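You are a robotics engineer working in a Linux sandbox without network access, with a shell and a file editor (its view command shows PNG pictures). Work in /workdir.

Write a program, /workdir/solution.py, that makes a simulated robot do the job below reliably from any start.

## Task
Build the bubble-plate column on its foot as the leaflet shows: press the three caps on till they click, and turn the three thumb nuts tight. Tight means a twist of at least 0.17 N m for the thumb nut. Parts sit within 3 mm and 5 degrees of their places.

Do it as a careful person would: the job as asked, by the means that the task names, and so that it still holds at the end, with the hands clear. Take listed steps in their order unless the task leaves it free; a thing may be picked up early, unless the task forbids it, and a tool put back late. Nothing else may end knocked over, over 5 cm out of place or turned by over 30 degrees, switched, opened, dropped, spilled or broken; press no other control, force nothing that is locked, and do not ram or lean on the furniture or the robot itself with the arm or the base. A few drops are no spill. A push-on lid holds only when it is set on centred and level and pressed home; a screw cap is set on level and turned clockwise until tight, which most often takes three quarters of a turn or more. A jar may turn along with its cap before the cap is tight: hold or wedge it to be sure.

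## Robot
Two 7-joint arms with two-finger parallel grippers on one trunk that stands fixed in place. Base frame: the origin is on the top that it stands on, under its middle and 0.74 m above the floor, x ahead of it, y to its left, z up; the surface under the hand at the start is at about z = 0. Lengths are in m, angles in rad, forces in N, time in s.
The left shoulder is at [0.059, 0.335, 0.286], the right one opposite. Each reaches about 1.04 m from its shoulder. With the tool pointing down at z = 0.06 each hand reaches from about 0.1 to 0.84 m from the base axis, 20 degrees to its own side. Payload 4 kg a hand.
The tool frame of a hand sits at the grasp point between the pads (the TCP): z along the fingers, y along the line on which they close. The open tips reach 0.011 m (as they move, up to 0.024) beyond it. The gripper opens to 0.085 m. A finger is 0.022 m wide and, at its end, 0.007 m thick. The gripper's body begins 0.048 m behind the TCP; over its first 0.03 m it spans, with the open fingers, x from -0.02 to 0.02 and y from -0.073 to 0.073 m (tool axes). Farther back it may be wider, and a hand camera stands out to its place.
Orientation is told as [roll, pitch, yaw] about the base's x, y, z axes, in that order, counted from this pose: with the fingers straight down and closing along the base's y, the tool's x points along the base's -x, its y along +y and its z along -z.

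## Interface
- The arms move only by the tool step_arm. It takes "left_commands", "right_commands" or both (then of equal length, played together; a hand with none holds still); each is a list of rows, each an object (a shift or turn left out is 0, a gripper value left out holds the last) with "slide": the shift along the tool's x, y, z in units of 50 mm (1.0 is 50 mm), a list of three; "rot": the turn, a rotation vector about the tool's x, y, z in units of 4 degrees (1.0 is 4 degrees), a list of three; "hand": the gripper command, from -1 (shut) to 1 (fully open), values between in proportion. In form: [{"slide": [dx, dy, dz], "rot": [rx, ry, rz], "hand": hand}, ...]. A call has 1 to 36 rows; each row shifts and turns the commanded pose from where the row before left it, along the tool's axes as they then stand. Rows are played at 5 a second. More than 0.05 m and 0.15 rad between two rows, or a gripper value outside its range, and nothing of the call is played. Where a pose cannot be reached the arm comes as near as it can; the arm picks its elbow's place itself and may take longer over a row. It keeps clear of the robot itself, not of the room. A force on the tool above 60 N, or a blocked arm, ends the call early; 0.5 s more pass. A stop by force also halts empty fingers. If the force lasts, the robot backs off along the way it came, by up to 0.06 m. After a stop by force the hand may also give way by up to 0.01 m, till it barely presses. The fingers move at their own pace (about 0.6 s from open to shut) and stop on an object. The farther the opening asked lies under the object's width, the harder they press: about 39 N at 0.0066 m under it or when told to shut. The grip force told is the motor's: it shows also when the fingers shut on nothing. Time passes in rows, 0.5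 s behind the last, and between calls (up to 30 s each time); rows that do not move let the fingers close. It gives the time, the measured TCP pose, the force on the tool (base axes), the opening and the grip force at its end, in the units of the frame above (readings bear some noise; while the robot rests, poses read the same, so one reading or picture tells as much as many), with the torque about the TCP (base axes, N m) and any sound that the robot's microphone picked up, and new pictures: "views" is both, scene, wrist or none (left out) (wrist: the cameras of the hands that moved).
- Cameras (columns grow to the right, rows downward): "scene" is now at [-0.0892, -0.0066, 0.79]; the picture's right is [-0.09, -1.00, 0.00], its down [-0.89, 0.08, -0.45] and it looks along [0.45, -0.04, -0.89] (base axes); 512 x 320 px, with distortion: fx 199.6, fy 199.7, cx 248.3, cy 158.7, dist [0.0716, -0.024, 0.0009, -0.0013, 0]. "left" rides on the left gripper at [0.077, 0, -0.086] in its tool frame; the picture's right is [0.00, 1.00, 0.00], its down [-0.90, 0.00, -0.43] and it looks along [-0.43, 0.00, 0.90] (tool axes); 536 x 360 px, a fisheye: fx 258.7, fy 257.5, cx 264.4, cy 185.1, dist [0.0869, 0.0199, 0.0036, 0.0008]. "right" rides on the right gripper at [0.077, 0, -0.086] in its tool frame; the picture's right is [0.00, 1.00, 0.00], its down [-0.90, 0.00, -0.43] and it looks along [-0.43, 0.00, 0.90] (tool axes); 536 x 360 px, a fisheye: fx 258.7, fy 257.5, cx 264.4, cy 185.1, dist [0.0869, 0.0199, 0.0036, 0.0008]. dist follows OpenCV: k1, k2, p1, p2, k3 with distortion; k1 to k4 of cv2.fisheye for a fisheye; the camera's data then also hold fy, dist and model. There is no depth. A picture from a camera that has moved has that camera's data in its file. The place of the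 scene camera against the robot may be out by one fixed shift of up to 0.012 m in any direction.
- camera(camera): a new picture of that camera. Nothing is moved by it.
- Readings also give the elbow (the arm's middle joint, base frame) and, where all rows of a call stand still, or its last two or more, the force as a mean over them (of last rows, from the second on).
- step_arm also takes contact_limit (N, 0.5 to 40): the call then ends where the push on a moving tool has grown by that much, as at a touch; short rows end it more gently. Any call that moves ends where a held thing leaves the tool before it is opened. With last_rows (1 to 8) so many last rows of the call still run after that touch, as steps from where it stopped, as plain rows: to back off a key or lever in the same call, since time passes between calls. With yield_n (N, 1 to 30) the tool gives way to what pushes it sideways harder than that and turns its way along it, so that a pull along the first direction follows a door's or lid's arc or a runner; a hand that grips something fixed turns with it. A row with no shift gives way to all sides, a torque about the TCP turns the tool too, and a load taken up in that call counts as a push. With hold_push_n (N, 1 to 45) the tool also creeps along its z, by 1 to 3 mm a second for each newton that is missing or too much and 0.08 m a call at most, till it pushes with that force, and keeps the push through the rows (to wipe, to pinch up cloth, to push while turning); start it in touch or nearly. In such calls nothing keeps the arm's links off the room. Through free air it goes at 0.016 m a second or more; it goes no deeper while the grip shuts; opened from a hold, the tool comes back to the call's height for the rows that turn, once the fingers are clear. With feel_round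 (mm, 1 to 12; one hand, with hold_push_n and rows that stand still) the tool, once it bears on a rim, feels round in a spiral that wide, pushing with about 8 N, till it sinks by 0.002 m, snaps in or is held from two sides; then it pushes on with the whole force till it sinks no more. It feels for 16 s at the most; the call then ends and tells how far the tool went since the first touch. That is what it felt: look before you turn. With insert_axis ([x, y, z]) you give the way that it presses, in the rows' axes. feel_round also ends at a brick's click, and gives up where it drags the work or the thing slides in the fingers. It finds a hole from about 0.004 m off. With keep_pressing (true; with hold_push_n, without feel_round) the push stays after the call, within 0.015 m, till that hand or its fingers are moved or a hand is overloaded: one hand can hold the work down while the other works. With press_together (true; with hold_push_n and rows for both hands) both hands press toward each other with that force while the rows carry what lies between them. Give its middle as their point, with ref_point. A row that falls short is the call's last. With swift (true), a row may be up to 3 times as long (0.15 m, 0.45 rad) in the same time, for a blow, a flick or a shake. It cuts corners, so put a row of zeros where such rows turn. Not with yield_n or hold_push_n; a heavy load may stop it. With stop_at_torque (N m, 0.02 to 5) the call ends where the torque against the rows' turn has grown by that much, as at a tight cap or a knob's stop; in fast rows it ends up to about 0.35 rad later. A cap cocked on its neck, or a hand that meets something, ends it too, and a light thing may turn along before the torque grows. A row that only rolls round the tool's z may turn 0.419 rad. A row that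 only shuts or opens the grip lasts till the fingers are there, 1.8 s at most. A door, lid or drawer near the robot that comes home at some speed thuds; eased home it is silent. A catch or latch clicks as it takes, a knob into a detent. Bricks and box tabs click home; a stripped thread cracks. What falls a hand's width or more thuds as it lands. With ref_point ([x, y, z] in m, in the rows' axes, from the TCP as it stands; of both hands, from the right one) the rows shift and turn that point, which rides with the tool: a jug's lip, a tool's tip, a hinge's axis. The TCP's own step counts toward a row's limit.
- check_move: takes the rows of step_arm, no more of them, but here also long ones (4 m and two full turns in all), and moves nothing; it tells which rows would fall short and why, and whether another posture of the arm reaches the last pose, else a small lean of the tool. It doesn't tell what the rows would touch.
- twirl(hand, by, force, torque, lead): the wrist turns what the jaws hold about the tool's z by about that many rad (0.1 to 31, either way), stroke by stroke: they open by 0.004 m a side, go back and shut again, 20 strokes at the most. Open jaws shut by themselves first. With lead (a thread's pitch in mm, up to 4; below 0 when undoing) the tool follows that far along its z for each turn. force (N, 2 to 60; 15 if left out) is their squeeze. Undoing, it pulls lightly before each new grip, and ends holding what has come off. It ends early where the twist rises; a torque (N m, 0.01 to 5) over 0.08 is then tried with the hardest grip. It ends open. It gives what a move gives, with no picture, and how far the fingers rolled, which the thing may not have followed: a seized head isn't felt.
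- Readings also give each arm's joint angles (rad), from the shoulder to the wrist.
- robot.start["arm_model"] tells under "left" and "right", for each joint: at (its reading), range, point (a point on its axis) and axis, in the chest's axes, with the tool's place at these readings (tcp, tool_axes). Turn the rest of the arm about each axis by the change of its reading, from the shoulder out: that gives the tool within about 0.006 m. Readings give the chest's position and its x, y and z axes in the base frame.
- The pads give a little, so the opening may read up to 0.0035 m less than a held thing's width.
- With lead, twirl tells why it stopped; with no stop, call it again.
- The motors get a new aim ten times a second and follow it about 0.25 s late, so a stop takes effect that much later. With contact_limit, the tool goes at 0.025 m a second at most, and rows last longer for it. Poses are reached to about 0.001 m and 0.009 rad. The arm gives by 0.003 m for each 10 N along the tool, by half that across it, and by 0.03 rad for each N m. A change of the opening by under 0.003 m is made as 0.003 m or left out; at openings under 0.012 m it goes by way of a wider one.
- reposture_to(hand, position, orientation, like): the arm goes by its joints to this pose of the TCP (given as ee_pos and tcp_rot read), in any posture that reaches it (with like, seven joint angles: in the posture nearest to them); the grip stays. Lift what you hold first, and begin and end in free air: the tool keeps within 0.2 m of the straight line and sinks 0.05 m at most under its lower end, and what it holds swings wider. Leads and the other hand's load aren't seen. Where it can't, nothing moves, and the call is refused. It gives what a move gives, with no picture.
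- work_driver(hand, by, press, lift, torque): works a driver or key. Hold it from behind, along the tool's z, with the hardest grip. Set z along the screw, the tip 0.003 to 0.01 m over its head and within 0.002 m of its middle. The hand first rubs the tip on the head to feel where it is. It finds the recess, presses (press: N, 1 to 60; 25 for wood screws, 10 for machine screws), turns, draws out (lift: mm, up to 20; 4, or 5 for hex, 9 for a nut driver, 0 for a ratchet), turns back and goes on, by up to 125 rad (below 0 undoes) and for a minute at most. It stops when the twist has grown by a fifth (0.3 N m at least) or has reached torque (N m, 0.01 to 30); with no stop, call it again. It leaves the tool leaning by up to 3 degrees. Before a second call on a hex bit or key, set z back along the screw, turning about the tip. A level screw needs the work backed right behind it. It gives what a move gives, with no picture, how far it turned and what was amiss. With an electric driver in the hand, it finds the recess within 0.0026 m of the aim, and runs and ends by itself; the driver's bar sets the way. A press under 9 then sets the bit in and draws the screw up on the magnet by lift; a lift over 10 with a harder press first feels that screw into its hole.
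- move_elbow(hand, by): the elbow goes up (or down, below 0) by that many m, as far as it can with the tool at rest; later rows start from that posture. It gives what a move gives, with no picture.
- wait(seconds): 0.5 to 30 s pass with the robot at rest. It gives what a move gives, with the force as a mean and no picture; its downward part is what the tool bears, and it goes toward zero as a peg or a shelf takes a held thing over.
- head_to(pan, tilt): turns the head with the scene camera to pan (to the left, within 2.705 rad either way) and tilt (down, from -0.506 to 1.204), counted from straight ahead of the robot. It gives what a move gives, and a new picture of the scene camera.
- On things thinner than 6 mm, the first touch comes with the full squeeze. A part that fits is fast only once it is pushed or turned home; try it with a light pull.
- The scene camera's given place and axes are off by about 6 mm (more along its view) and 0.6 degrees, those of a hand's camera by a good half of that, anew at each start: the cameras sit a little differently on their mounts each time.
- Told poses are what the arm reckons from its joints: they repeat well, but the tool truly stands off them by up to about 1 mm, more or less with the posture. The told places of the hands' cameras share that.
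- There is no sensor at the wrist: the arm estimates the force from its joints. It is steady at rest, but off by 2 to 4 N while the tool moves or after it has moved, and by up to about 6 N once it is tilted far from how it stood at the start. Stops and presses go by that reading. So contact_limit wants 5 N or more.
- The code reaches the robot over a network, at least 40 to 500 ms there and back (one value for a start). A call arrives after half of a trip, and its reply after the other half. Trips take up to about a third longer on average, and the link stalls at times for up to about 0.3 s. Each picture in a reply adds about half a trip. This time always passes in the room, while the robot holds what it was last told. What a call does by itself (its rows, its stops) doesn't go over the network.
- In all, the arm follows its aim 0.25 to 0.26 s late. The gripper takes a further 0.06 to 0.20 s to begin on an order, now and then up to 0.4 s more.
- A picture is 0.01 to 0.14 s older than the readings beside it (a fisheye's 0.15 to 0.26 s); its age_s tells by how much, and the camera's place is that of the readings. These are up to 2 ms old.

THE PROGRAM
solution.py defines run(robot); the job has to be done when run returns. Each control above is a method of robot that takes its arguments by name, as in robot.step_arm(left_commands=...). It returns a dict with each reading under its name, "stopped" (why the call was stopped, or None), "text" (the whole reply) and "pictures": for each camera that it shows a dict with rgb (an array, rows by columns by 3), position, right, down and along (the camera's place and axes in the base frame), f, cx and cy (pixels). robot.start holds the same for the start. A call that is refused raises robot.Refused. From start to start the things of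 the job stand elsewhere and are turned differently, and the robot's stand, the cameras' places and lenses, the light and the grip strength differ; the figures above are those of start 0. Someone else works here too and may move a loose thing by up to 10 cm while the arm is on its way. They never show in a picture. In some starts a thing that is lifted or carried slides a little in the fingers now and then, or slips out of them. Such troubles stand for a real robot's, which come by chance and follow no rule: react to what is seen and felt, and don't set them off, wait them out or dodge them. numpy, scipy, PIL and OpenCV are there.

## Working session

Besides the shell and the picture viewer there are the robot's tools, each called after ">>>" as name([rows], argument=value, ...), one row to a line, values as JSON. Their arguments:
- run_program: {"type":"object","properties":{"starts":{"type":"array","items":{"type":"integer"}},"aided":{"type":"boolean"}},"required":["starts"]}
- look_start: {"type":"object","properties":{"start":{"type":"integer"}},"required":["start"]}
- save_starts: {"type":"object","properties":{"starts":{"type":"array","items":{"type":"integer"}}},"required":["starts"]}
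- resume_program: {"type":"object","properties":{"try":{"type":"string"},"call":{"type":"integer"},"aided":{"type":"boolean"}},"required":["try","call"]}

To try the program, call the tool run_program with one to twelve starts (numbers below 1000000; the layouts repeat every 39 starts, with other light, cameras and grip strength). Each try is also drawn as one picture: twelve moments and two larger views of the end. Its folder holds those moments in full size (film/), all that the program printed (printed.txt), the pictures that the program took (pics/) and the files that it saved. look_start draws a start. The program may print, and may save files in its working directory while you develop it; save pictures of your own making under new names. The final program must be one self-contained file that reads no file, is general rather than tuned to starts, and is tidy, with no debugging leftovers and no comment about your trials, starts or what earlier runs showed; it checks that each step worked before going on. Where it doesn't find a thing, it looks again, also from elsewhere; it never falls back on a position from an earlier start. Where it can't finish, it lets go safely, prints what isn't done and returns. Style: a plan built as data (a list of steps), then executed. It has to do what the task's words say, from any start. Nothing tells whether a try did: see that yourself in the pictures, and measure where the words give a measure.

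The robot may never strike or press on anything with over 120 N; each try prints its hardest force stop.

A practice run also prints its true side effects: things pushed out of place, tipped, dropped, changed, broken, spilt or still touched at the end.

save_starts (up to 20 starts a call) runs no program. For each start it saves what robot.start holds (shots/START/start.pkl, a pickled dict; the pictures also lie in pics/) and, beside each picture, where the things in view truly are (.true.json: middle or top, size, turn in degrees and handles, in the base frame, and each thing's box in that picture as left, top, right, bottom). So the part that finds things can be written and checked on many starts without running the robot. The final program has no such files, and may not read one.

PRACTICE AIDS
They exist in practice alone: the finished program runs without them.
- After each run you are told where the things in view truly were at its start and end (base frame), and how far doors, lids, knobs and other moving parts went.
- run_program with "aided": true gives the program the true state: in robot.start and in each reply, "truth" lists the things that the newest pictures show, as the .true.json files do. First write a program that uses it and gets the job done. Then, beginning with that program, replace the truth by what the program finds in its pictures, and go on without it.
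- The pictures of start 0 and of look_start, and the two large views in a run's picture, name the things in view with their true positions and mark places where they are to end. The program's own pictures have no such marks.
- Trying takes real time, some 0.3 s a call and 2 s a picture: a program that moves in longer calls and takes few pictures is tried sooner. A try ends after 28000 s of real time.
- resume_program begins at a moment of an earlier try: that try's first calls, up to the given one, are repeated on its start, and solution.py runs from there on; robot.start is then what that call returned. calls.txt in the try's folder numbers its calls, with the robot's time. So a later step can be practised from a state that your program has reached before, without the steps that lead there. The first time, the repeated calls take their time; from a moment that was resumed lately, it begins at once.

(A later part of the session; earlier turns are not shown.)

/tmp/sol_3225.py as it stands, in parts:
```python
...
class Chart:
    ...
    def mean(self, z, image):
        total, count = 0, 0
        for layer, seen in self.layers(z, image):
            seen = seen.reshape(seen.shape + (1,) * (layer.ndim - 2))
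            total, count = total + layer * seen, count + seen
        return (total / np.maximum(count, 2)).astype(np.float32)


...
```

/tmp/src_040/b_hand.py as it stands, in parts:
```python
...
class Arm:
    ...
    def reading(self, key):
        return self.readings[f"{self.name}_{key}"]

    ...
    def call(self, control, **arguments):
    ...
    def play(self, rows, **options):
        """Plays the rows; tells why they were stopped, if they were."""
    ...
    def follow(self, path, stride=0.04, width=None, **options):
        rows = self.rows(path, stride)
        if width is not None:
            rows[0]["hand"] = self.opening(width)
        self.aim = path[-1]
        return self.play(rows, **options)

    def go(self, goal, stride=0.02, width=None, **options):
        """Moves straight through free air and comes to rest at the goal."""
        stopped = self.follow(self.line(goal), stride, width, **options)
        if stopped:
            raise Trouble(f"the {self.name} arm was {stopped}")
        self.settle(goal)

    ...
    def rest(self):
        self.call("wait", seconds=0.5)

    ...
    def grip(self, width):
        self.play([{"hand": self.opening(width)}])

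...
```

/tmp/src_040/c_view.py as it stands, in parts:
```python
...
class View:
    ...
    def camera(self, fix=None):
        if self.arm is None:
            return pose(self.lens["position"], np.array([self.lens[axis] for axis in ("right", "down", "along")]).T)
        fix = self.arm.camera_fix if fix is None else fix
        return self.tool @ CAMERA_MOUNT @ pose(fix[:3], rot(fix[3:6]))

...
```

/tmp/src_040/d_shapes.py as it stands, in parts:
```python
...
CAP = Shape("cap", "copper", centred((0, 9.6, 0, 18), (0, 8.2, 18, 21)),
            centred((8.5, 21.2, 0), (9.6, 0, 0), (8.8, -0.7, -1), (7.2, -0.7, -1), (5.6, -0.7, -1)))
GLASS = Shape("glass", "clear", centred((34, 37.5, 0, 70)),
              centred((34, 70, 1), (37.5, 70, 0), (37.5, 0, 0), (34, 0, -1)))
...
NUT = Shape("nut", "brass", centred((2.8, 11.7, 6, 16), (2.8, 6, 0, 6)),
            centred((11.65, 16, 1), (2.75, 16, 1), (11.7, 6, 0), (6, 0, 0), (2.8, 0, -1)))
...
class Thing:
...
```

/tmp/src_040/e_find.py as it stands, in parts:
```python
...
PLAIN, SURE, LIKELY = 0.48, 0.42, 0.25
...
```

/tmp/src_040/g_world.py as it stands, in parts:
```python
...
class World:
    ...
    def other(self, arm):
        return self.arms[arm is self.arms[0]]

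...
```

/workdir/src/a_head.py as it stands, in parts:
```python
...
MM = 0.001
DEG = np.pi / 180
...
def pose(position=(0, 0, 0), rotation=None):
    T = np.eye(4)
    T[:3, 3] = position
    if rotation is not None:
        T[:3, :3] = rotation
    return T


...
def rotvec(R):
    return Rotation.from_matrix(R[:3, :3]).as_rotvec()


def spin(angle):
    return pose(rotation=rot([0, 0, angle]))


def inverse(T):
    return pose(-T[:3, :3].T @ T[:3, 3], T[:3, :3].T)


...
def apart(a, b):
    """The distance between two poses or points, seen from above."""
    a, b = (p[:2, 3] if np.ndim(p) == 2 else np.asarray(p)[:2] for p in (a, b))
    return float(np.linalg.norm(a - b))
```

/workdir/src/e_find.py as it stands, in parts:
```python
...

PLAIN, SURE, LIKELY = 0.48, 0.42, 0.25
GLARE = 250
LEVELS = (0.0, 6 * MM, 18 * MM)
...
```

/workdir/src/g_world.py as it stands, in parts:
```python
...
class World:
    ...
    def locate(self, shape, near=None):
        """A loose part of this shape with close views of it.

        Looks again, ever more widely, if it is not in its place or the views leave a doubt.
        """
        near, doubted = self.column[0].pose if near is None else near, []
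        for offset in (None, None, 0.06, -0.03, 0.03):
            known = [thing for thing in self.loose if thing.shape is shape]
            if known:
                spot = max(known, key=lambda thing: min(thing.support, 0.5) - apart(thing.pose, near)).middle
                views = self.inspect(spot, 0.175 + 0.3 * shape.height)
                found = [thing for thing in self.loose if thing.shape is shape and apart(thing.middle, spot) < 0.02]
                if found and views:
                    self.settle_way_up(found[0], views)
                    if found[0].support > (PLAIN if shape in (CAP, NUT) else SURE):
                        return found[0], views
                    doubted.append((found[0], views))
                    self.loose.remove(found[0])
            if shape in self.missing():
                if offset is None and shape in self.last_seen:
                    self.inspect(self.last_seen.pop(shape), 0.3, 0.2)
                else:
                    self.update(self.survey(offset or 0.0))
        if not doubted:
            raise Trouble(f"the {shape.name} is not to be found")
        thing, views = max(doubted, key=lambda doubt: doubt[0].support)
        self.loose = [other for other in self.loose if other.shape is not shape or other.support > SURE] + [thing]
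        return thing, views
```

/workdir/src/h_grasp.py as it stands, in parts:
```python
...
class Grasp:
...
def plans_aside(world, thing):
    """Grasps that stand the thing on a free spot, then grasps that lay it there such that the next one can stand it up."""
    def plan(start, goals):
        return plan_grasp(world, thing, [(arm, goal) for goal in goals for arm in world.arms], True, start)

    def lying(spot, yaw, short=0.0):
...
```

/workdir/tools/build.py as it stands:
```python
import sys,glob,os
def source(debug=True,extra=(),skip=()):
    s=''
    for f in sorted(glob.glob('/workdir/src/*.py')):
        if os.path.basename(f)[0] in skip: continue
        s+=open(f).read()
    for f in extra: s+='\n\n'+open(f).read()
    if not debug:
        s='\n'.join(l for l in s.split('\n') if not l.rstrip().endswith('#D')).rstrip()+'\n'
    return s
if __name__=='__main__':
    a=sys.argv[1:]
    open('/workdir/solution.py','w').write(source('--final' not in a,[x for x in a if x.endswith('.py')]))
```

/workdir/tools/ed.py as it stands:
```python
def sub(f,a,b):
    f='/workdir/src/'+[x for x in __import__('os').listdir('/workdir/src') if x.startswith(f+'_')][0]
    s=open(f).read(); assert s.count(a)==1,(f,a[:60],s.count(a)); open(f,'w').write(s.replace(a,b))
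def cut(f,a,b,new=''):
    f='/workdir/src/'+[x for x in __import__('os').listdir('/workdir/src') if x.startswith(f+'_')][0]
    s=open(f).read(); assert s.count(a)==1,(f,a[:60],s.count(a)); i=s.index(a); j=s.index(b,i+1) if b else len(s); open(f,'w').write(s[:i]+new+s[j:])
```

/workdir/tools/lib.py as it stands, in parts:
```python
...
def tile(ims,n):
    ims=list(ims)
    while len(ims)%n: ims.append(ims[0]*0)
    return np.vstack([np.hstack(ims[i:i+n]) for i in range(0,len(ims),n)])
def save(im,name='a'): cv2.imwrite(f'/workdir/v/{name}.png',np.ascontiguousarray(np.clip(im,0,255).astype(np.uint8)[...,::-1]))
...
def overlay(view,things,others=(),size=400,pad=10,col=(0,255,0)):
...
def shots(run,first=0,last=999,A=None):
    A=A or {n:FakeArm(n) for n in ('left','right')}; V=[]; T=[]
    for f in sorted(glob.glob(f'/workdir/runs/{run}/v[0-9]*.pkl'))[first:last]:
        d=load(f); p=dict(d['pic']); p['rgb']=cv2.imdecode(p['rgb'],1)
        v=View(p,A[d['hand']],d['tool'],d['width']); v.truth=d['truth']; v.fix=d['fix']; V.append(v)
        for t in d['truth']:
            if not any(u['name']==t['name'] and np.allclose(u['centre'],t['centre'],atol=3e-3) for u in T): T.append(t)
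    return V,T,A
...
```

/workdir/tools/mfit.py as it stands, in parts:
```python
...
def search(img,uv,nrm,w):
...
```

View /workdir/runs/041_start68/film.png

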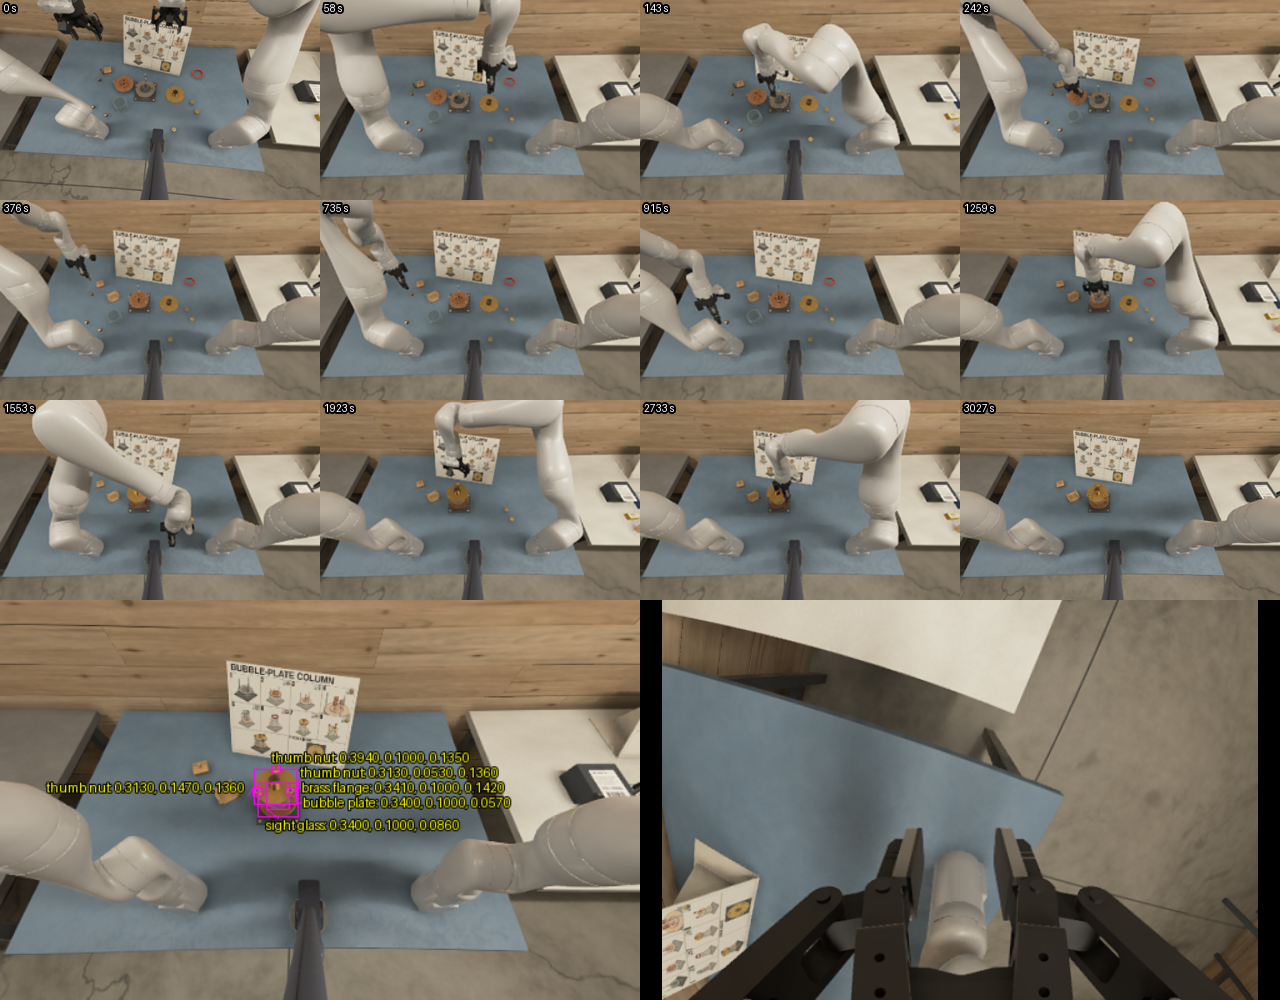

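```bash
cd /workdir && sed -n 443,480p runs/041_start58/log.txt | grep -v "step_arm" | cut -c1-200; ls -la --time-style=full-iso runs/041_start58/ | grep -v "v0\|v1" ; for d in runs/039* runs/040* runs/041*; do echo -n "${d#runs/}: "; grep -h "slip test" $d/log.txt | awk '{printf "%s ", $3}'; echo; done
```

```text
STEP stand the glass on the plate
      picture v090 right
      picture v091 right
      [855] move_elbow hand=right by=0.25 p [471.8  -8.5 125. ] yaw 105.0 tilt 0.4 F [-1.0, 0.9, -2.2] w 0.0851 q [ 0.9  0.7  0.4  1.5 -0.3  1.  -1.7]  
      picture v092 right
  again glass [470.6 -15.9   0.1] yaw 0.0 tilt 0.4 0.39
    blob [471. -16.] 238 glass/0/0 0.38 glass/90/38 0.20
      [873] move_elbow hand=left by=0.25 p [507.6 386.9 319.7] yaw -90.1 tilt 0.2 F [-0.1, -0.7, -0.7] w 0.0851 q [ 0.3  0.4  0.6  1.4 -0.2  1.4 -1.2]  
      picture v093 left
      picture v094 left
      picture v095 left
      picture v096 left
      picture v097 left
      picture v098 left
      picture v099 left
      picture v100 left
total 54836
drwxr-xr-x  4 agent agent   4096 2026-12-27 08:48:47.148253386 +0000 .
drwxr-xr-x 84 agent agent   4096 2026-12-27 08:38:29.292234283 +0000 ..
drwxr-xr-x  2 agent agent  49152 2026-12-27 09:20:49.552312825 +0000 .link
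-rw-r--r--  1 agent agent  74273 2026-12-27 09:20:49.208312814 +0000 log.txt
drwxr-xr-x  2 agent agent  20480 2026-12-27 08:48:47.116253385 +0000 pics
-rw-r--r--  1 agent agent      0 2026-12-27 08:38:19.668296552 +0000 printed.txt
-rw-r--r--  1 agent agent  99333 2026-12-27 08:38:19.378415814 +0000 solution.py
-rw-r--r--  1 agent agent    298 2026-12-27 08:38:20.712529311 +0000 table.pkl
039_start41: 32.0 31.2 32.0 32.1 31.6 32.1 33.0 30.5 31.9 32.9 30.9 30.5 
039_start42: 29.1 36.9 23.2 29.1 21.5 37.3 29.4 21.5 22.5 36.6 21.9 22.2 
039_start45: 
039_start46: 34.8 34.1 35.3 34.3 34.5 34.7 34.7 34.5 34.7 35.1 34.7 35.5 
039_start47: 20.2 20.8 20.2 20.5 20.5 20.8 19.9 20.1 20.7 20.7 19.9 20.9 
039_start49: 25.2 25.2 25.3 25.3 25.2 24.9 25.3 25.3 25.5 25.1 25.5 26.0 
039_start51: 28.0 28.2 28.9 28.4 27.5 28.3 29.2 28.5 28.8 34.3 28.7 28.4 27.5 28.6 34.3 
039_start52: 33.8 33.6 33.6 33.6 34.1 27.0 21.6 34.0 33.9 34.6 35.0 35.2 
040_start45: 30.4 30.6 30.3 30.1 30.5 29.4 31.2 28.9 30.1 30.7 30.9 30.4 
040_start53: 29.6 30.1 30.0 30.2 29.4 29.6 29.7 30.2 30.4 28.4 30.3 28.5 
040_start54: 
040_start56: 22.8 22.8 22.6 22.7 22.6 22.3 22.1 21.9 22.4 22.4 22.3 22.6 
040_start57: 27.1 26.9 27.1 25.6 26.9 26.9 27.8 27.6 27.0 28.3 27.8 27.8 
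040_start58: 
040_start59: 33.1 33.2 32.8 33.9 32.6 33.0 33.2 33.1 33.2 33.8 33.6 32.3 
040_start60: 35.5 35.0 34.9 34.7 36.0 35.4 34.6 36.0 34.9 35.7 35.6 33.8 34.9 35.7 35.8 
041_start54: 27.2 27.7 27.0 26.7 28.6 27.3 27.5 27.8 27.7 27.5 28.3 27.3 
041_start58: 
041_start62: 29.3 29.6 29.3 28.2 29.6 30.1 29.9 29.7 29.6 28.6 30.0 28.8 
041_start63: 24.1 22.5 23.3 23.2 23.0 23.7 24.1 23.6 23.9 
041_start65: 33.2 33.0 33.3 32.6 33.3 33.6 32.9 33.0 33.1 33.0 32.8 32.1 
041_start66: 32.6 31.7 32.2 33.2 32.1 31.8 32.4 31.8 33.2 32.6 33.1 31.6 
041_start67: 28.7 28.4 28.4 28.7 28.8 28.4 28.7 28.7 28.9 23.6 36.2 36.5 23.3 23.7 23.6 
041_start68: 19.5 20.0 21.2 19.4 19.5 19.6 
```

```bash
cd /workdir && for r in 039_start42 041_start67 041_start68 039_start47; do echo $r; python3 - $r <<'E'
import sys,re
L=open(f'/workdir/runs/{sys.argv[1]}/log.txt').read().split('\n')
for i,l in enumerate(L):
    if 'slip test' in l:
        j=i
        while 'crept' not in L[j]: j-=1
        n=len(re.findall(r'\d+\.\d',l+L[i+1] if not L[i+1].strip().startswith('[') else l))-1
        rows=L[j+1:i]
        print('  ',l.split()[2],rows[0].split()[2],'calls',len(rows),'turns',n-1,'z',re.search(r'p \[.*? +([\d.]+) *\]',rows[-1]).group(1),[re.search(r' w (\S+)',x).group(1) for x in rows[:4]])
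E
done 2>&1 | head -60; grep -n "twirl.*torque" runs/039_start47/log.txt | cut -c1-70,150-300
```

```text
039_start42
   29.1 r=1 calls 19 turns 17 z 158.4 ['0.0245', '0.0245', '0.0245', '0.0245']
   36.9 r=1 calls 20 turns 17 z 158.1 ['0.0235', '0.0235', '0.0235', '0.0235']
   23.2 r=1 calls 19 turns 17 z 158.4 ['0.0245', '0.0245', '0.0245', '0.0245']
   29.1 r=1 calls 19 turns 17 z 158.3 ['0.0245', '0.0245', '0.0245', '0.0245']
   21.5 r=1 calls 8 turns 6 z 157.2 ['0.0245', '0.0245', '0.0245', '0.0245']
   37.3 r=1 calls 7 turns 4 z 157.4 ['0.0235', '0.0235', '0.0235', '0.0235']
   29.4 r=1 calls 19 turns 17 z 158.2 ['0.0245', '0.0245', '0.0245', '0.0245']
   21.5 r=1 calls 8 turns 6 z 157.1 ['0.0245', '0.0245', '0.0245', '0.0245']
   22.5 r=1 calls 7 turns 5 z 156.9 ['0.0245', '0.0245', '0.0241', '0.0241']
   36.6 r=1 calls 7 turns 4 z 158.4 ['0.0235', '0.0235', '0.0235', '0.0235']
   21.9 r=1 calls 8 turns 6 z 157.3 ['0.0245', '0.0245', '0.0245', '0.0245']
   22.2 r=1 calls 7 turns 5 z 157.4 ['0.0245', '0.0245', '0.0241', '0.0241']
041_start67
   28.7 r=1 calls 19 turns 17 z 157.8 ['0.0243', '0.0243', '0.0243', '0.0243']
   28.4 r=1 calls 19 turns -1 z 157.6 ['0.024', '0.024', '0.024', '0.024']
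   28.4 r=1 calls 19 turns 17 z 157.2 ['0.0243', '0.0243', '0.0243', '0.0243']
   28.7 r=1 calls 19 turns 17 z 156.8 ['0.0243', '0.0243', '0.0243', '0.0243']
   28.8 r=1 calls 19 turns 17 z 157.6 ['0.0243', '0.0243', '0.0243', '0.0243']
   28.4 r=1 calls 19 turns 17 z 156. ['0.0243', '0.0243', '0.0243', '0.0243']
   28.7 r=1 calls 19 turns 17 z 157.1 ['0.0243', '0.0243', '0.0243', '0.0243']
   28.7 r=1 calls 19 turns 17 z 156.5 ['0.0243', '0.0243', '0.0243', '0.0243']
   28.9 r=1 calls 19 turns -1 z 156.6 ['0.024', '0.024', '0.024', '0.024']
   23.6 r=1 calls 9 turns 3 z 156.3 ['0.0243', '0.0243', '0.024', '0.024']
   36.2 r=1 calls 20 turns 4 z 157.1 ['0.024', '0.024', '0.024', '0.024']
   36.5 r=1 calls 13 turns 6 z 156.3 ['0.0237', '0.0237', '0.0237', '0.0237']
   23.3 r=1 calls 8 turns 3 z 156.3 ['0.0243', '0.0243', '0.024', '0.024']
   23.7 r=1 calls 12 turns 5 z 157.4 ['0.024', '0.024', '0.0243', '0.0243']
   23.6 r=1 calls 12 turns 6 z 156.3 ['0.024', '0.024', '0.0243', '0.0243']
041_start68
   19.5 r=1 calls 10 turns 7 z 157.8 ['0.0246', '0.0246', '0.0246', '0.0246']
   20.0 r=1 calls 20 turns 17 z 158.5 ['0.0238', '0.0238', '0.0238', '0.0238']
   21.2 r=1 calls 20 turns 17 z 157.8 ['0.0238', '0.0238', '0.0238', '0.0238']
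   19.4 r=1 calls 10 turns 7 z 157.4 ['0.0246', '0.0246', '0.0246', '0.0246']
   19.5 r=1 calls 17 turns 14 z 158.8 ['0.0246', '0.0246', '0.0246', '0.0246']
   19.6 r=1 calls 14 turns 11 z 158.2 ['0.0246', '0.0246', '0.0246', '0.0246']
039_start47
   20.2 l=1 calls 20 turns -1 z 157.8 ['0.024', '0.024', '0.024', '0.024']
   20.8 l=1 calls 20 turns 17 z 158.4 ['0.0235', '0.0235', '0.0235', '0.0235']
   20.2 l=1 calls 20 turns -1 z 158.3 ['0.024', '0.024', '0.024', '0.024']
   20.5 l=1 calls 20 turns -1 z 157.4 ['0.024', '0.024', '0.024', '0.024']
   20.5 l=1 calls 20 turns 17 z 158.3 ['0.0235', '0.0235', '0.0235', '0.0235']
   20.8 l=1 calls 20 turns 17 z 157.3 ['0.0235', '0.0235', '0.0235', '0.0235']
   19.9 l=1 calls 20 turns -1 z 156.8 ['0.024', '0.024', '0.024', '0.024']
   20.1 l=1 calls 20 turns 17 z 157.4 ['0.0235', '0.0235', '0.0235', '0.0235']
   20.7 l=1 calls 20 turns 17 z 156.5 ['0.0235', '0.0235', '0.0235', '0.0235']
   20.7 l=1 calls 4 turns 0 z 157.8 ['0.0235', '0.0235', '0.0235', '0.024']
   19.9 l=1 calls 9 turns 3 z 158.1 ['0.0243', '0.0243', '0.0243', '0.0243']
   20.9 l=1 calls 4 turns 0 z 156.4 ['0.0235', '0.0235', '0.0235', '0.024']
997:      [2549] twirl hand=left by=2.6 lead=1.0 torque=0.22 p [394.1 1.6  0.7  1.2  3.1]  {'fingers rolled': 2.601, 'strokes': 2}
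1032:      [2622] twirl hand=left by=2.6 lead=1.0 torque=0.22 p [313.   1.9  0.6  1.   2.1]  {'fingers rolled': 2.601, 'strokes': 3}
1065:      [2688] twirl hand=left by=2.6 lead=1.0 torque=0.22 p [312.7  1.7  0.6  1.   2.2]  {'fingers rolled': 2.601, 'strokes': 3}
1099:      [2751] twirl hand=left by=2.6 lead=1.0 torque=0.22 p [393.71.6  0.7  1.2  3.1]  {'fingers rolled': 2.601, 'strokes': 2}
1134:      [2822] twirl hand=left by=2.6 lead=1.0 torque=0.22 p [312.7 1.9  0.6  1.   2.1]  {'fingers rolled': 2.601, 'strokes': 3}
1168:      [2884] twirl hand=left by=2.6 lead=1.0 torque=0.22 p [313.1 1.7  0.6  1.   2.1]  {'fingers rolled': 2.601, 'strokes': 3}
1202:      [2953] twirl hand=left by=2.6 lead=1.0 torque=0.22 p [393.6 1.6  0.3  1.   2.4] the twist at the wrist rose to the torque asked for {'fingers rolled': 1.204, 'strokes': 3}
1235:      [3018] twirl hand=left by=2.6 lead=1.0 torque=0.22 p [313.21.9  0.2  0.8  1.7] the twist at the wrist rose to the torque asked for {'fingers rolled': 0.646, 'strokes': 2}
1268:      [3082] twirl hand=left by=2.6 lead=1.0 torque=0.22 p [312.8 1.7  0.9  1.2  3. ]  {'fingers rolled': 2.601, 'strokes': 3}
```

```bash
cd /workdir && sed -n 480,700p runs/041_start58/log.txt | grep -v "step_arm\|picture\|move_elbow" | cut -c1-160 | head -40; grep -n "glass" runs/041_start58/log.txt | head -5 | cut -c1-160; grep -h "again glass" runs/03[89]*/log.txt runs/04*/log.txt | awk '{print $NF}' | sort | tr '\n' ' '; cat tools/lib.py
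```

```text
  again flange [ 423.2 -166.9   -0.5] yaw 77.9 tilt 0.6 0.72
  again gasket [ 208.3 -165.2   -0.2] yaw 0.0 tilt 0.5 0.86
  again nut [ 115.8 -124.1    0.3] yaw 0.0 tilt 0.1 0.81
  again nut [ 254.3 -292.9    0.4] yaw 0.0 tilt 0.1 0.72
  again nut [ 319.8 -317.6   -0.3] yaw 0.0 tilt 0.1 0.73
    large glass [470.2 -16.6  -0.7] yaw -0.0 tilt 0.2 0.62
  found glass [470.2 -16.6  -0.7] yaw -0.0 tilt 0.2 0.62
  again glass [470.9 -16.6  -0.1] yaw -0.0 tilt 0.5 0.38
    blob [471. -16.] 238 glass/0/0 0.39 glass/91/38 0.19
  again flange [ 423.4 -166.9   -0.6] yaw 78.2 tilt 0.7 0.71
  again gasket [ 208.5 -165.3   -0.6] yaw 0.0 tilt 0.6 0.85
  again nut [ 116.1 -124.3    0.1] yaw -0.0 tilt 0.1 0.79
  again nut [ 254.6 -292.9    0.1] yaw 0.0 tilt 0.1 0.74
  again nut [ 320.1 -317.5   -0.5] yaw 0.0 tilt 0.2 0.72
    large glass [470.4 -16.5  -0.2] yaw -0.0 tilt 0.1 0.61
  found glass [470.4 -16.5  -0.2] yaw -0.0 tilt 0.1 0.61
  again glass [470.9 -15.9  -0.1] yaw 0.0 tilt 0.3 0.39
    blob [471. -16.] 238 glass/0/-0 0.40 glass/90/37 0.21
  again flange [ 423.5 -166.7   -0.2] yaw 78.0 tilt 0.6 0.73
  again gasket [ 208.6 -164.9   -0.5] yaw 0.0 tilt 0.6 0.88
  again nut [ 116.1 -123.8   -0. ] yaw -0.0 tilt 0.2 0.75
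  again nut [ 254.2 -292.6   -0.3] yaw 0.0 tilt 0.2 0.79
  again nut [ 319.9 -317.2   -0.5] yaw 0.0 tilt 0.2 0.78
    large glass [470.8 -16.2  -0.3] yaw 0.0 tilt 0.2 0.57
  found glass [470.8 -16.2  -0.3] yaw 0.0 tilt 0.2 0.57
  again glass [470.6 -16.5   0.2] yaw -0.0 tilt 0.4 0.4
    blob [471. -16.] 238 glass/0/0 0.40 glass/89/36 0.18
  again flange [ 423.7 -166.6   -0.4] yaw 78.2 tilt 0.5 0.7
  again gasket [ 208.9 -165.1   -0.6] yaw 0.0 tilt 0.4 0.86
  again nut [ 116.2 -124.2   -0.1] yaw -0.0 tilt 0.2 0.75
  again nut [ 254.6 -292.7   -0.4] yaw -0.0 tilt 0.2 0.77
  again nut [ 320.2 -317.4   -0.6] yaw 0.0 tilt 0.3 0.75
    large glass [470.7 -16.9  -0.6] yaw 0.0 tilt 0.3 0.6
  found glass [470.7 -16.9  -0.6] yaw 0.0 tilt 0.3 0.6
85:    large glass [470.4 -16.3  -0.3] yaw 0.0 tilt 0.1 0.63
86:  found glass [470.4 -16.3  -0.3] yaw 0.0 tilt 0.1 0.63
443:STEP stand the glass on the plate
457:  again glass [470.6 -15.9   0.1] yaw 0.0 tilt 0.4 0.39
458:    blob [471. -16.] 238 glass/0/0 0.38 glass/90/38 0.20
0.04 0.38 0.39 0.39 0.39 0.4 0.42 0.43 0.45 0.46 0.46 0.48 0.48 0.49 0.49 0.49 0.5 0.5 0.51 0.53 0.53 0.53 0.53 0.53 0.54 0.54 0.54 0.55 0.55 0.55 0.55 0.55 0.55 0.56 0.56 0.57 0.57 0.57 0.57 0.58 0.58 0.58 0.59 0.59 0.6 0.6 0.61 0.61 0.62 0.62 0.62 0.63 0.63 0.64 0.64 0.67 import os; os.environ['OMP_NUM_THREADS']='1'; os.environ['OPENBLAS_NUM_THREADS']='1'
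import sys,pickle,time,glob; sys.path.insert(0,'/workdir/tools')
import build
open('/tmp/sol_%d.py'%os.getpid(),'w').write(build.source()); sys.path.insert(0,'/tmp')
S=__import__('sol_%d'%os.getpid()); globals().update({k:v for k,v in vars(S).items() if not k.startswith('__')})
np.set_printoptions(precision=4,suppress=True,linewidth=200); cv2.setNumThreads(1)
def load(f): return pickle.load(open(f,'rb'))
def tile(ims,n):
    ims=list(ims)
    while len(ims)%n: ims.append(ims[0]*0)
    return np.vstack([np.hstack(ims[i:i+n]) for i in range(0,len(ims),n)])
def save(im,name='a'): cv2.imwrite(f'/workdir/v/{name}.png',np.ascontiguousarray(np.clip(im,0,255).astype(np.uint8)[...,::-1]))
class FakeArm:
    def __init__(s,n): s.name=n; s.camera_fix=np.zeros(9)
def survey(f):
    d=load(f if f.endswith('pkl') else f'/workdir/runs/{f}/survey.pkl'); A={n:FakeArm(n) for n in ('left','right')}
    return [View(v['pic'],A[v['hand']],v['tool'],v['width']) for v in d['views']],d['truth'],A,d
NAMES={'bubble plate':'PLATE','overflow pipe':'PIPE','sight glass':'GLASS','red gasket':'GASKET','brass flange':'FLANGE','bubble cap':'CAP','thumb nut':'NUT','leaflet':'LEAFLET'}
def overlay(view,things,others=(),size=400,pad=10,col=(0,255,0)):
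    o=[outline(t,view,[x for x in list(things)+list(others) if x is not t]) for t in things]
    px=np.vstack([x[1] for x in o]); nr=np.vstack([x[2] for x in o])
    if len(px)==0: return np.zeros((size,size,3),np.uint8)
    c=(px.min(0)+px.max(0))/2; z=size/(np.ptp(px,axis=0).max()+2*pad)
    M=np.array([[z,0,size/2-z*c[0]],[0,z,size/2-z*c[1]]]); im=cv2.warpAffine(view.lens['rgb'],M,(size,size),flags=cv2.INTER_CUBIC)
    off,ok=nearest_edges(view,px,nr,1.5)
    for p,f,k in zip(px,off,ok):
        q=p*z+M[:,2]; cv2.circle(im,(int(q[0]*16),int(q[1]*16)),18,col if k and abs(f)<0.6 else (255,0,255),-1,cv2.LINE_AA,4)
    return im[::-1,::-1]
def shots(run,first=0,last=999,A=None):
    A=A or {n:FakeArm(n) for n in ('left','right')}; V=[]; T=[]
    for f in sorted(glob.glob(f'/workdir/runs/{run}/v[0-9]*.pkl'))[first:last]:
        d=load(f); p=dict(d['pic']); p['rgb']=cv2.imdecode(p['rgb'],1)
        v=View(p,A[d['hand']],d['tool'],d['width']); v.truth=d['truth']; v.fix=d['fix']; V.append(v)
        for t in d['truth']:
            if not any(u['name']==t['name'] and np.allclose(u['centre'],t['centre'],atol=3e-3) for u in T): T.append(t)
    return V,T,A
def table_of(run): return Table(*load(f'/workdir/runs/{run}/table.pkl'))
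def fl(im): return np.ascontiguousarray(im.transpose(1,0,*range(2,im.ndim))[::-1,::-1])
```

```bash
cd /workdir && grep -n "glass" runs/041_start58/log.txt | sed -n 16,44p | cut -c1-190; grep -c "grasp glass" runs/041_start58/log.txt; python3 - <<'E'
import sys; sys.path.insert(0,'tools')
from lib import *
V,T,A=shots('041_start58',90,93)
A['right'].camera_fix=V[0].fix
g=Thing(GLASS,pose([0.4706,-0.0162,0]))
save(tile([overlay(v,[g],size=380) for v in V],3))
E
```

```text
644:  again glass [470.6 -16.5   0.2] yaw -0.0 tilt 0.4 0.4
645:    blob [471. -16.] 238 glass/0/0 0.40 glass/89/36 0.18
697:    large glass [470.7 -16.9  -0.6] yaw 0.0 tilt 0.3 0.6
698:  found glass [470.7 -16.9  -0.6] yaw 0.0 tilt 0.3 0.6
709:  again glass [470.8 -16.6  -0.1] yaw 0.0 tilt 0.2 0.39
710:    blob [471. -16.] 238 glass/0/-0 0.39 glass/90/37 0.17
759:    large glass [470.2 -16.1   0.3] yaw -0.0 tilt 0.2 0.61
760:  found glass [470.2 -16.1   0.3] yaw -0.0 tilt 0.2 0.61
761:  grasp glass None
762:  grasp glass None
763:  grasp glass None
764:  grasp glass None
765:  grasp glass None
766:  grasp glass None
767:  grasp glass None
768:  grasp glass ('right', 1.41, 0.0851, '[-6.   0.4 56. ] yaw -4.0 tilt 60.0', 'tool', '[301.  180.4  43.5] yaw -1.1 tilt 30.2')
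769:  grasp glass ('left', 1.72, 0.0851, '[-5.9 -1.2 56. ] yaw 12.0 tilt 60.0', 'tool', '[295.7 193.9  43.4] yaw 48.2 tilt 32.1')
770:  grasp glass ('left', 1.86, 0.0851, '[-5.7 -1.6 64.7] yaw 16.0 tilt 60.0', 'tool', '[281.6 209.7  43.2] yaw 94.3 tilt 33.6')
771:  grasp glass ('right', 1.88, 0.0851, '[-5.9 -1.2 56. ] yaw 12.0 tilt 60.0', 'tool', '[266.1 195.7  43.4] yaw 138.2 tilt 32.1')
772:  grasp glass ('right', 1.24, 0.0851, '[-6.  0. 56.] yaw -0.0 tilt 60.0', 'tool', '[259.  180.   43.5] yaw 180.0 tilt 30.0')
773:  grasp glass ('right', 1.52, 0.0851, '[-5.9 -1.2 56. ] yaw 12.0 tilt 60.0', 'tool', '[264.3 166.1  43.4] yaw -131.8 tilt 32.1')
774:  grasp glass ('right', 1.71, 0.0851, '[-6.   0.4 56. ] yaw -4.0 tilt 60.0', 'tool', '[280.4 159.   43.5] yaw -91.1 tilt 30.2')
775:  grasp glass ('right', 1.22, 0.0851, '[-6.   0.4 56. ] yaw -4.0 tilt 60.0', 'tool', '[295.1 165.5  43.5] yaw -46.1 tilt 30.2')
776:  grasp glass None
777:  grasp glass None
778:  grasp glass ('right', 1.59, 0.0851, '[-4.8  1.  57.4] yaw -12.0 tilt 45.0', 'tool', '[182.4  81.   42.3] yaw -5.0 tilt 46.2')
779:  grasp glass ('left', 1.76, 0.0851, '[-5.9 -1.2 64.7] yaw 12.0 tilt 60.0', 'tool', '[181.9 100.1  43.4] yaw 48.2 tilt 32.1')
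780:  grasp glass ('right', 1.92, 0.0851, '[-6.  -0.4 64.7] yaw -176.0 tilt 60.0', 'tool', '[160.4 109.7  43.5] yaw -88.9 tilt 30.2')
781:  grasp glass None
37
```

View /workdir/v/a.png

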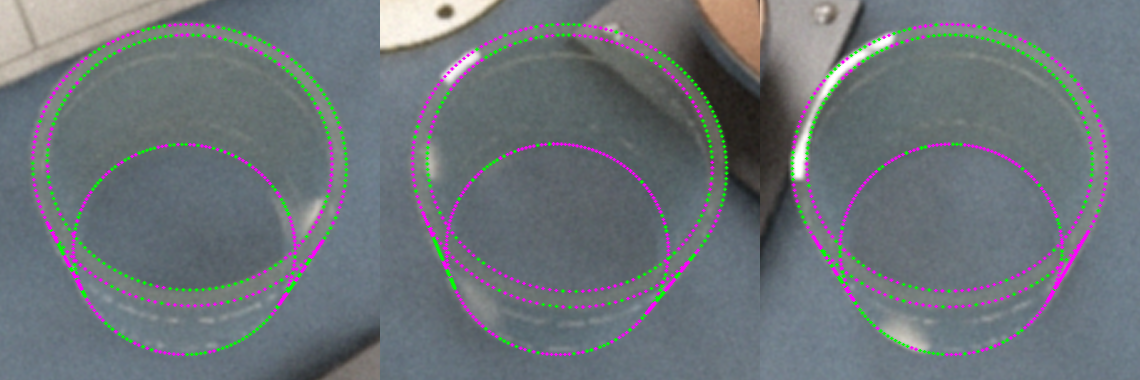

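```bash
cd /workdir && python3 - <<'E'
import sys; sys.path.insert(0,'tools')
from ed import *
sub('g','''                    if found[0].support > (PLAIN if shape in (CAP, NUT) else SURE):''','''                    if found[0].support > BEYOND_DOUBT.get(shape, SURE):''')
sub('g','''        self.loose = [other for other in self.loose if other.shape is not shape or other.support > SURE] + [thing]''','''        self.loose = [thing] + [other for other in self.loose
                                if other.shape is not shape or other.support > SURE and apart(other.middle, thing.middle) > 0.02]''')
sub('e','''PLAIN, SURE, LIKELY = 0.48, 0.42, 0.25
''','''SURE, LIKELY = 0.42, 0.25
BEYOND_DOUBT = {CAP: 0.48, NUT: 0.48, GLASS: 0.3}
''')
sub('h','''    def plan(start, goals):
''','''    def plan(start, goals):
        world.arms[0].rest()  # planning takes a while, and the link to the robot should not fall silent
''')
E
grep -n "PLAIN" src/*.py; tail -42 runs/041_start68/calls.txt | cut -c1-150 | awk 'NR%3==0'; sed -n 1226,1236p runs/041_start68/log.txt | cut -c1-170; ls /tmp/*.py /workdir/*.py /workdir/exp* 2>/dev/null | tr '\n' ' '
```

```text
1331 2972.6 s step_arm
1334 2975.3 s step_arm
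1337 2978.4 s step_arm
1340 2982.3 s wait
1343 2989.8 s step_arm
1346 2994.3 s wait
1349 2998.9 s step_arm
1352 3001.8 s step_arm
1355 3004.5 s step_arm
1358 3007.2 s step_arm
1361 3009.9 s step_arm
1364 3013.5 s step_arm
1367 3022.7 s step_arm
1370 3026.7 s wait
      [2981] step_arm r=2 p [312.3 145.6 185.8] yaw 106.6 tilt 0.3 F [-1.5, -1.8, -0.8] w 0.0335 q [ 1.3  0.7  0.3  1.4 -0.2  1.2 -2.2]  
      [2985] step_arm r=1 p [312.3 145.7 220. ] yaw 106.6 tilt 0.3 F [-1.3, -2.3, -0.7] w 0.0398 q [ 1.3  0.6  0.3  1.3 -0.2  1.3 -2.2]  
      [2989] step_arm r=18 p [312.7  52.1 220.5] yaw -179.9 tilt 0.1 F [-2.2, -1.7, -0.7] w 0.0398 q [ 1.   0.4  0.   1.6 -0.   1.1 -1. ]  
      [2990] step_arm r=1 p [312.7  52.4 198. ] yaw -179.9 tilt 0.1 F [-2.5, -2.5, 0.7] w 0.0398 q [ 1.   0.5  0.   1.6 -0.   1.  -1. ]  
      [2993] step_arm r=7 contact_limit=8 p [313.   53.3 172.2] yaw -179.9 tilt 0.2 F [-1.4, -2.4, 1.5] w 0.0398 q [ 1.   0.5  0.   1.7 -0.   1.  -1. ]  
      crept [-0.6 -0.5 -0.2] [-0.17  0.    0.09]
      [2997] step_arm r=8 contact_limit=8 p [312.6  52.4 158.1] yaw -179.9 tilt 0.3 F [-0.6, -2.5, 1.3] w 0.0398 q [ 1.   0.5  0.   1.7 -0.   0.9 -1. ]  
      crept [-0.1  0.5  0.3] [ 0.29 -0.    0.09]
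      [2999] step_arm r=1 p [312.6  52.8 158.3] yaw -179.9 tilt 0.3 F [-0.4, -1.6, 1.8] w 0.0246 q [ 1.   0.5  0.   1.7 -0.   0.9 -1. ]  
      [3000] step_arm r=1 p [312.6  52.8 158.3] yaw -179.9 tilt 0.3 F [-0.6, -2.7, 2.3] w 0.0246 q [ 1.   0.5  0.   1.7 -0.   0.9 -1. ]  
      [3001] step_arm r=1 p [312.6  52.9 158.3] yaw -179.8 tilt 0.3 F [-0.2, -2.3, 1.3] w 0.0246 q [ 1.   0.5  0.   1.7 -0.   0.9 -1. ]  
/tmp/a.py /tmp/body.py /tmp/body2.py /tmp/drop.py /tmp/e1.py /tmp/e2.py /tmp/e3.py /tmp/e4.py /tmp/e5.py /tmp/ld.py /tmp/ld2.py /tmp/ld3.py /tmp/p1.py /tmp/sol_2916.py /tmp/sol_3011.py /tmp/sol_3063.py /tmp/sol_3085.py /tmp/sol_3107.py /tmp/sol_3225.py /tmp/sol_3243.py /tmp/sol_3266.py /tmp/sol_3643.py /tmp/sol_3860.py /tmp/sol_3880.py /tmp/sol_3977.py /tmp/sol_3996.py /tmp/sol_5377.py /tmp/sol_5394.py /tmp/sol_5412.py /tmp/sol_5623.py /tmp/sol_5642.py /tmp/sol_5670.py /tmp/sol_5686.py /tmp/sol_6268.py /tmp/sol_6270.py /tmp/sol_6288.py /tmp/sol_6960.py /tmp/sol_7411.py /tmp/sol_7433.py /tmp/sol_8078.py /tmp/st1.py /tmp/t.py /tmp/t1.py /tmp/t2.py /tmp/t3.py /tmp/t4.py /tmp/t5.py /tmp/t6.py /workdir/solution.py 
```

```bash
cd /workdir && cat > /tmp/x1.py <<'E'
def run(robot):
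    world = World(robot); arm = world.arms[1]
    def yaws():
        r = robot.camera(camera="right")
        return [(np.round(t["centre"], 4).tolist(), t["yaw"]) for t in r["truth"] if "nut" in t["name"]]
    def series(tag, n, step):
        M, W, G, E = [], [], [], []
        for _ in range(n):
            arm.follow([arm.aim @ spin(step * DEG)])
            arm.play([{}] * 4)
            M.append(arm.reading("moment")[2]); W.append(arm.width / MM); G.append(arm.reading("grasp_force"))
            E.append(rotvec(inverse(arm.aim) @ arm.pose)[2] / DEG)
        print(tag, "M", *np.round(M, 2), "mean", round(np.mean(M[3:]), 3))
        if tag != "open": print("  W", *np.round(W, 1)); print("  G", *np.round(G))
        print("  E mean", round(np.mean(E[3:]), 2), "min", round(min(E), 2))
    start = arm.aim
    print(yaws())
    arm.go(start @ spin(-60 * DEG)); series("open", 20, 3)
    arm.go(start @ spin(-60 * DEG)); arm.grip(0); series("shut", 30, 2)
    arm.grip(0.04); print(yaws())
    for torque in (0.3, 0.5):
        r = arm.call("twirl", hand="right", by=2.0, lead=1.0, torque=torque); arm.aim = arm.pose
        print(r["text"][:330]); print(yaws())
    arm.go(start @ spin(-60 * DEG)); arm.grip(0); series("shut", 30, 2)
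    arm.grip(0.04); print(yaws())
E
python3 tools/build.py /tmp/x1.py
```

```text
(no output)
```

>>> resume_program(try="041_start68", call=1348, aided=true)

```text
start 68: the program ran to its end; ended at 3248 s after 178 calls; force stops 0; side effects: none; picture: runs/042_start68/film.png
truly, at the start (base frame, m): bubble plate middle [0.382, 0.249, 0.027], turned -130.0 degrees; overflow pipe middle [0.463, 0.415, 0.024], turned 42.0 degrees; sight glass middle [0.224, 0.238, 0.035], turned 85.0 degrees; red gasket middle [0.511, -0.254, 0.005], turned -14.0 degrees; brass flange middle [0.336, -0.094, 0.018], turned -177.0 degrees; bubble cap middle [0.205, 0.409, 0.011], turned 87.0 degrees; bubble cap middle [0.158, 0.319, 0.011], turned -29.0 degrees; bubble cap middle [0.405, 0.426, 0.011], turned -14.0 degrees; thumb nut middle [0.099, -0.092, 0.008], turned -148.0 degrees; thumb nut middle [0.281, -0.203, 0.008], turned -6.0 degrees; thumb nut middle [0.219, -0.229, 0.008], turned -13.0 degrees; leaflet middle [0.622, 0.062, 0.133], turned -101.0 degrees; plate rest middle [0.388, 0.281, 0.009], turned -56.0 degrees; peg block middle [0.49, 0.385, 0.015], turned -73.0 degrees
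truly, at the end (base frame, m): bubble plate middle [0.34, 0.1, 0.057], turned 150.0 degrees; overflow pipe middle [0.34, 0.099, 0.057], turned -9.0 degrees; sight glass middle [0.34, 0.1, 0.086], turned -35.0 degrees; red gasket middle [0.339, 0.101, 0.119], turned 104.0 degrees; brass flange middle [0.341, 0.1, 0.142], turned 150.0 degrees; bubble cap middle [0.35, 0.082, 0.062], turned -44.0 degrees; bubble cap middle [0.35, 0.117, 0.062], turned 129.0 degrees; bubble cap middle [0.319, 0.1, 0.062], turned -111.0 degrees; thumb nut middle [0.394, 0.1, 0.135], turned -140.0 degrees; thumb nut middle [0.313, 0.147, 0.136], turned 119.0 degrees; thumb nut middle [0.313, 0.053, 0.136], turned 133.0 degrees; plate rest middle [0.389, 0.281, 0.009], turned -56.0 degrees; leaflet middle [0.622, 0.062, 0.133], turned -101.0 degrees; peg block middle [0.49, 0.385, 0.015], turned -73.0 degrees
[([0.394, 0.1, 0.135], -140.0), ([0.313, 0.147, 0.136], 117.0), ([0.313, 0.053, 0.136], 163.0)]
open M 0.48 0.55 0.41 0.29 0.55 0.44 0.38 0.42 0.28 0.47 0.39 0.29 0.29 0.32 0.26 0.24 0.32 0.5 0.42 0.42 mean 0.369
  E mean -0.12 min -0.33
shut M 0.52 0.46 0.68 0.36 0.53 0.41 0.38 0.37 0.42 0.33 0.33 0.44 0.62 0.5 0.46 0.4 0.44 0.57 0.53 0.63 0.58 0.66 0.5 0.44 0.42 0.36 0.42 0.46 0.26 0.48 mean 0.456
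  W 24.6 24.6 24.6 24.6 24.2 24.2 24.2 23.8 23.8 23.8 23.8 23.8 23.8 23.8 24.2 24.2 24.2 24.2 24.2 24.2 24.2 24.2 24.2 24.6 24.6 24.6 24.6 24.6 24.6 24.2
  G 21.0 21.0 21.0 21.0 21.0 22.0 21.0 21.0 21.0 21.0 21.0 21.0 20.0 21.0 21.0 21.0 21.0 21.0 21.0 21.0 20.0 21.0 21.0 21.0 21.0 21.0 21.0 21.0 21.0 21.0
  E mean -0.2 min -0.41
[([0.394, 0.1, 0.135], -140.0), ([0.313, 0.147, 0.136], 119.0), ([0.313, 0.053, 0.136], 142.0)]
time_s: 3138.3
left_ee_pos: [0.1603, 0.603, 0.3796]
left_tcp_rot: [0.002, -0.002, -1.923]
left_contact_force: [1.1, 0.8, 1.3]
left_mean force: [1.14, 0.85, 1.3]
left_moment: [-0.26, -0.36, -0.04]
left_grip_width: 0.0374
left_grasp_force: 0.1
left_joint angles: [-0.852, -0.066, 0.346, 1.688, 0.021, 1.52, -0.024]
left_elbow: [0.03
[([0.394, 0.1, 0.135], -140.0), ([0.313, 0.147, 0.136], 119.0), ([0.313, 0.053, 0.136], 139.0)]
time_s: 3162.2
left_ee_pos: [0.1603, 0.603, 0.3796]
left_tcp_rot: [0.002, -0.002, -1.923]
left_contact_force: [1.3, 0.7, 1.4]
left_mean force: [1.31, 0.78, 1.42]
left_moment: [-0.28, -0.34, -0.04]
left_grip_width: 0.0374
left_grasp_force: 0.1
left_joint angles: [-0.852, -0.066, 0.346, 1.688, 0.021, 1.52, -0.024]
left_elbow: [0.0
[([0.394, 0.1, 0.135], -140.0), ([0.313, 0.147, 0.136], 119.0), ([0.313, 0.053, 0.136], 138.0)]
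shut M 0.43 0.19 0.35 0.2 0.55 0.44 0.58 0.47 0.62 0.52 0.65 0.43 0.48 0.56 0.6 0.49 0.43 0.54 0.45 0.34 0.53 0.42 0.54 0.41 0.51 0.51 0.28 0.49 0.51 0.5 mean 0.483
  W 24.6 24.2 24.2 24.2 23.8 23.8 23.8 24.2 24.2 24.2 24.2 24.6 24.6 24.6 24.6 24.6 24.6 24.2 24.2 24.2 23.8 23.8 23.8 23.8 24.2 24.2 24.2 24.6 24.6 24.6
  G 21.0 20.0 21.0 21.0 21.0 21.0 21.0 20.0 21.0 21.0 21.0 21.0 20.0 21.0 21.0 21.0 20.0 21.0 20.0 21.0 21.0 21.0 21.0 21.0 21.0 20.0 21.0 21.0 21.0 22.0
  E mean 0.2 min -0.15
[([0.394, 0.1, 0.135], -140.0), ([0.313, 0.147, 0.136], 119.0), ([0.313, 0.053, 0.136], 133.0)]
```

```bash
cd /workdir && cat > /tmp/x1.py <<'E'
def run(robot):
    world = World(robot); arm = world.arms[1]
    def yaws():
        r = robot.camera(camera="right")
        return [t["yaw"] for t in r["truth"] if "nut" in t["name"]]
    def mean(n=16):
        M = []
        for _ in range(n):
            arm.rest(); M.append(arm.reading("moment")[2])
        return round(np.mean(M), 3), round(np.std(M), 3)
    start = arm.aim
    print(yaws())
    arm.go(start @ spin(-80 * DEG))
    out = []
    for k in range(8):
        arm.follow([arm.aim @ spin(3 * DEG)]); out.append(mean(8)[0])
    print("open", out)
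    arm.go(start @ spin(-80 * DEG)); arm.grip(0)
    for rep in range(3):
        out = []
        for k in range(12):
            arm.follow([arm.aim @ spin(3 * DEG)]); out.append(f"{arm.width / MM:.1f}:{mean(8)[0]:.2f}")
        print("shut", *out, yaws())
    for rep in range(4):
        widths = [arm.width]
        while len(widths) < 30 and not (len(widths) > 2 and widths[-1] > widths[-2]):
            arm.follow([arm.aim @ spin(2 * DEG)]); widths.append(arm.width)
        a = mean(); arm.grip(0.034); b = mean()
        print("held", a, "open", b, "diff", round(a[0] - b[0], 3), len(widths), yaws())
        arm.go(start @ spin(-80 * DEG)); arm.grip(0)
    arm.grip(0.04)
E
python3 tools/build.py /tmp/x1.py
```

```text
(no output)
```

>>> resume_program(try="041_start68", call=1348, aided=true)

```text
start 68: the program ran to its end; ended at 3668 s after 573 calls; force stops 0; side effects: none; picture: runs/043_start68/film.png
truly, at the start (base frame, m): bubble plate middle [0.382, 0.249, 0.027], turned -130.0 degrees; overflow pipe middle [0.463, 0.415, 0.024], turned 42.0 degrees; sight glass middle [0.224, 0.238, 0.035], turned 85.0 degrees; red gasket middle [0.511, -0.254, 0.005], turned -14.0 degrees; brass flange middle [0.336, -0.094, 0.018], turned -177.0 degrees; bubble cap middle [0.205, 0.409, 0.011], turned 87.0 degrees; bubble cap middle [0.158, 0.319, 0.011], turned -29.0 degrees; bubble cap middle [0.405, 0.426, 0.011], turned -14.0 degrees; thumb nut middle [0.099, -0.092, 0.008], turned -148.0 degrees; thumb nut middle [0.281, -0.203, 0.008], turned -6.0 degrees; thumb nut middle [0.219, -0.229, 0.008], turned -13.0 degrees; leaflet middle [0.622, 0.062, 0.133], turned -101.0 degrees; plate rest middle [0.388, 0.281, 0.009],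 turned -56.0 degrees; peg block middle [0.49, 0.385, 0.015], turned -73.0 degrees
truly, at the end (base frame, m): bubble plate middle [0.34, 0.1, 0.057], turned 150.0 degrees; overflow pipe middle [0.339, 0.099, 0.057], turned -9.0 degrees; sight glass middle [0.34, 0.1, 0.086], turned -35.0 degrees; brass flange middle [0.341, 0.1, 0.142], turned 150.0 degrees; bubble cap middle [0.35, 0.082, 0.062], turned -44.0 degrees; thumb nut middle [0.394, 0.1, 0.135], turned -140.0 degrees; thumb nut middle [0.313, 0.147, 0.136], turned 120.0 degrees; thumb nut middle [0.313, 0.053, 0.136], turned 135.0 degrees; plate rest middle [0.389, 0.281, 0.009], turned -56.0 degrees; leaflet middle [0.622, 0.062, 0.133], turned -101.0 degrees; peg block middle [0.49, 0.385, 0.015], turned -73.0 degrees
[-140.0, 117.0, 163.0]
open [0.238, 0.376, 0.289, 0.365, 0.515, 0.339, 0.481, 0.235]
shut 24.2:0.41 23.8:0.40 23.8:0.34 23.8:0.45 23.8:0.52 23.8:0.44 24.2:0.63 24.2:0.61 24.2:0.46 24.2:0.50 24.2:0.51 24.6:0.44 [-140.0, 120.0, 145.0]
shut 24.6:0.53 24.6:0.53 24.6:0.72 24.2:0.61 24.2:0.32 23.8:0.58 23.8:0.59 24.2:0.62 24.2:0.58 24.6:0.52 24.6:0.54 24.6:0.41 [-140.0, 120.0, 143.0]
shut 24.6:0.32 24.6:0.34 24.2:0.43 23.8:0.36 23.8:0.34 23.8:0.36 24.2:0.50 24.2:0.59 24.6:0.37 24.6:0.29 24.6:0.55 24.6:0.48 [-140.0, 120.0, 142.0]
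held (0.54, 0.019) open (0.245, 0.011) diff 0.295 9 [-140.0, 120.0, 140.0]
held (0.468, 0.026) open (0.404, 0.011) diff 0.064 4 [-140.0, 120.0, 138.0]
held (0.368, 0.039) open (0.318, 0.007) diff 0.05 5 [-140.0, 120.0, 136.0]
held (0.569, 0.033) open (0.524, 0.011) diff 0.045 5 [-140.0, 120.0, 135.0]
```

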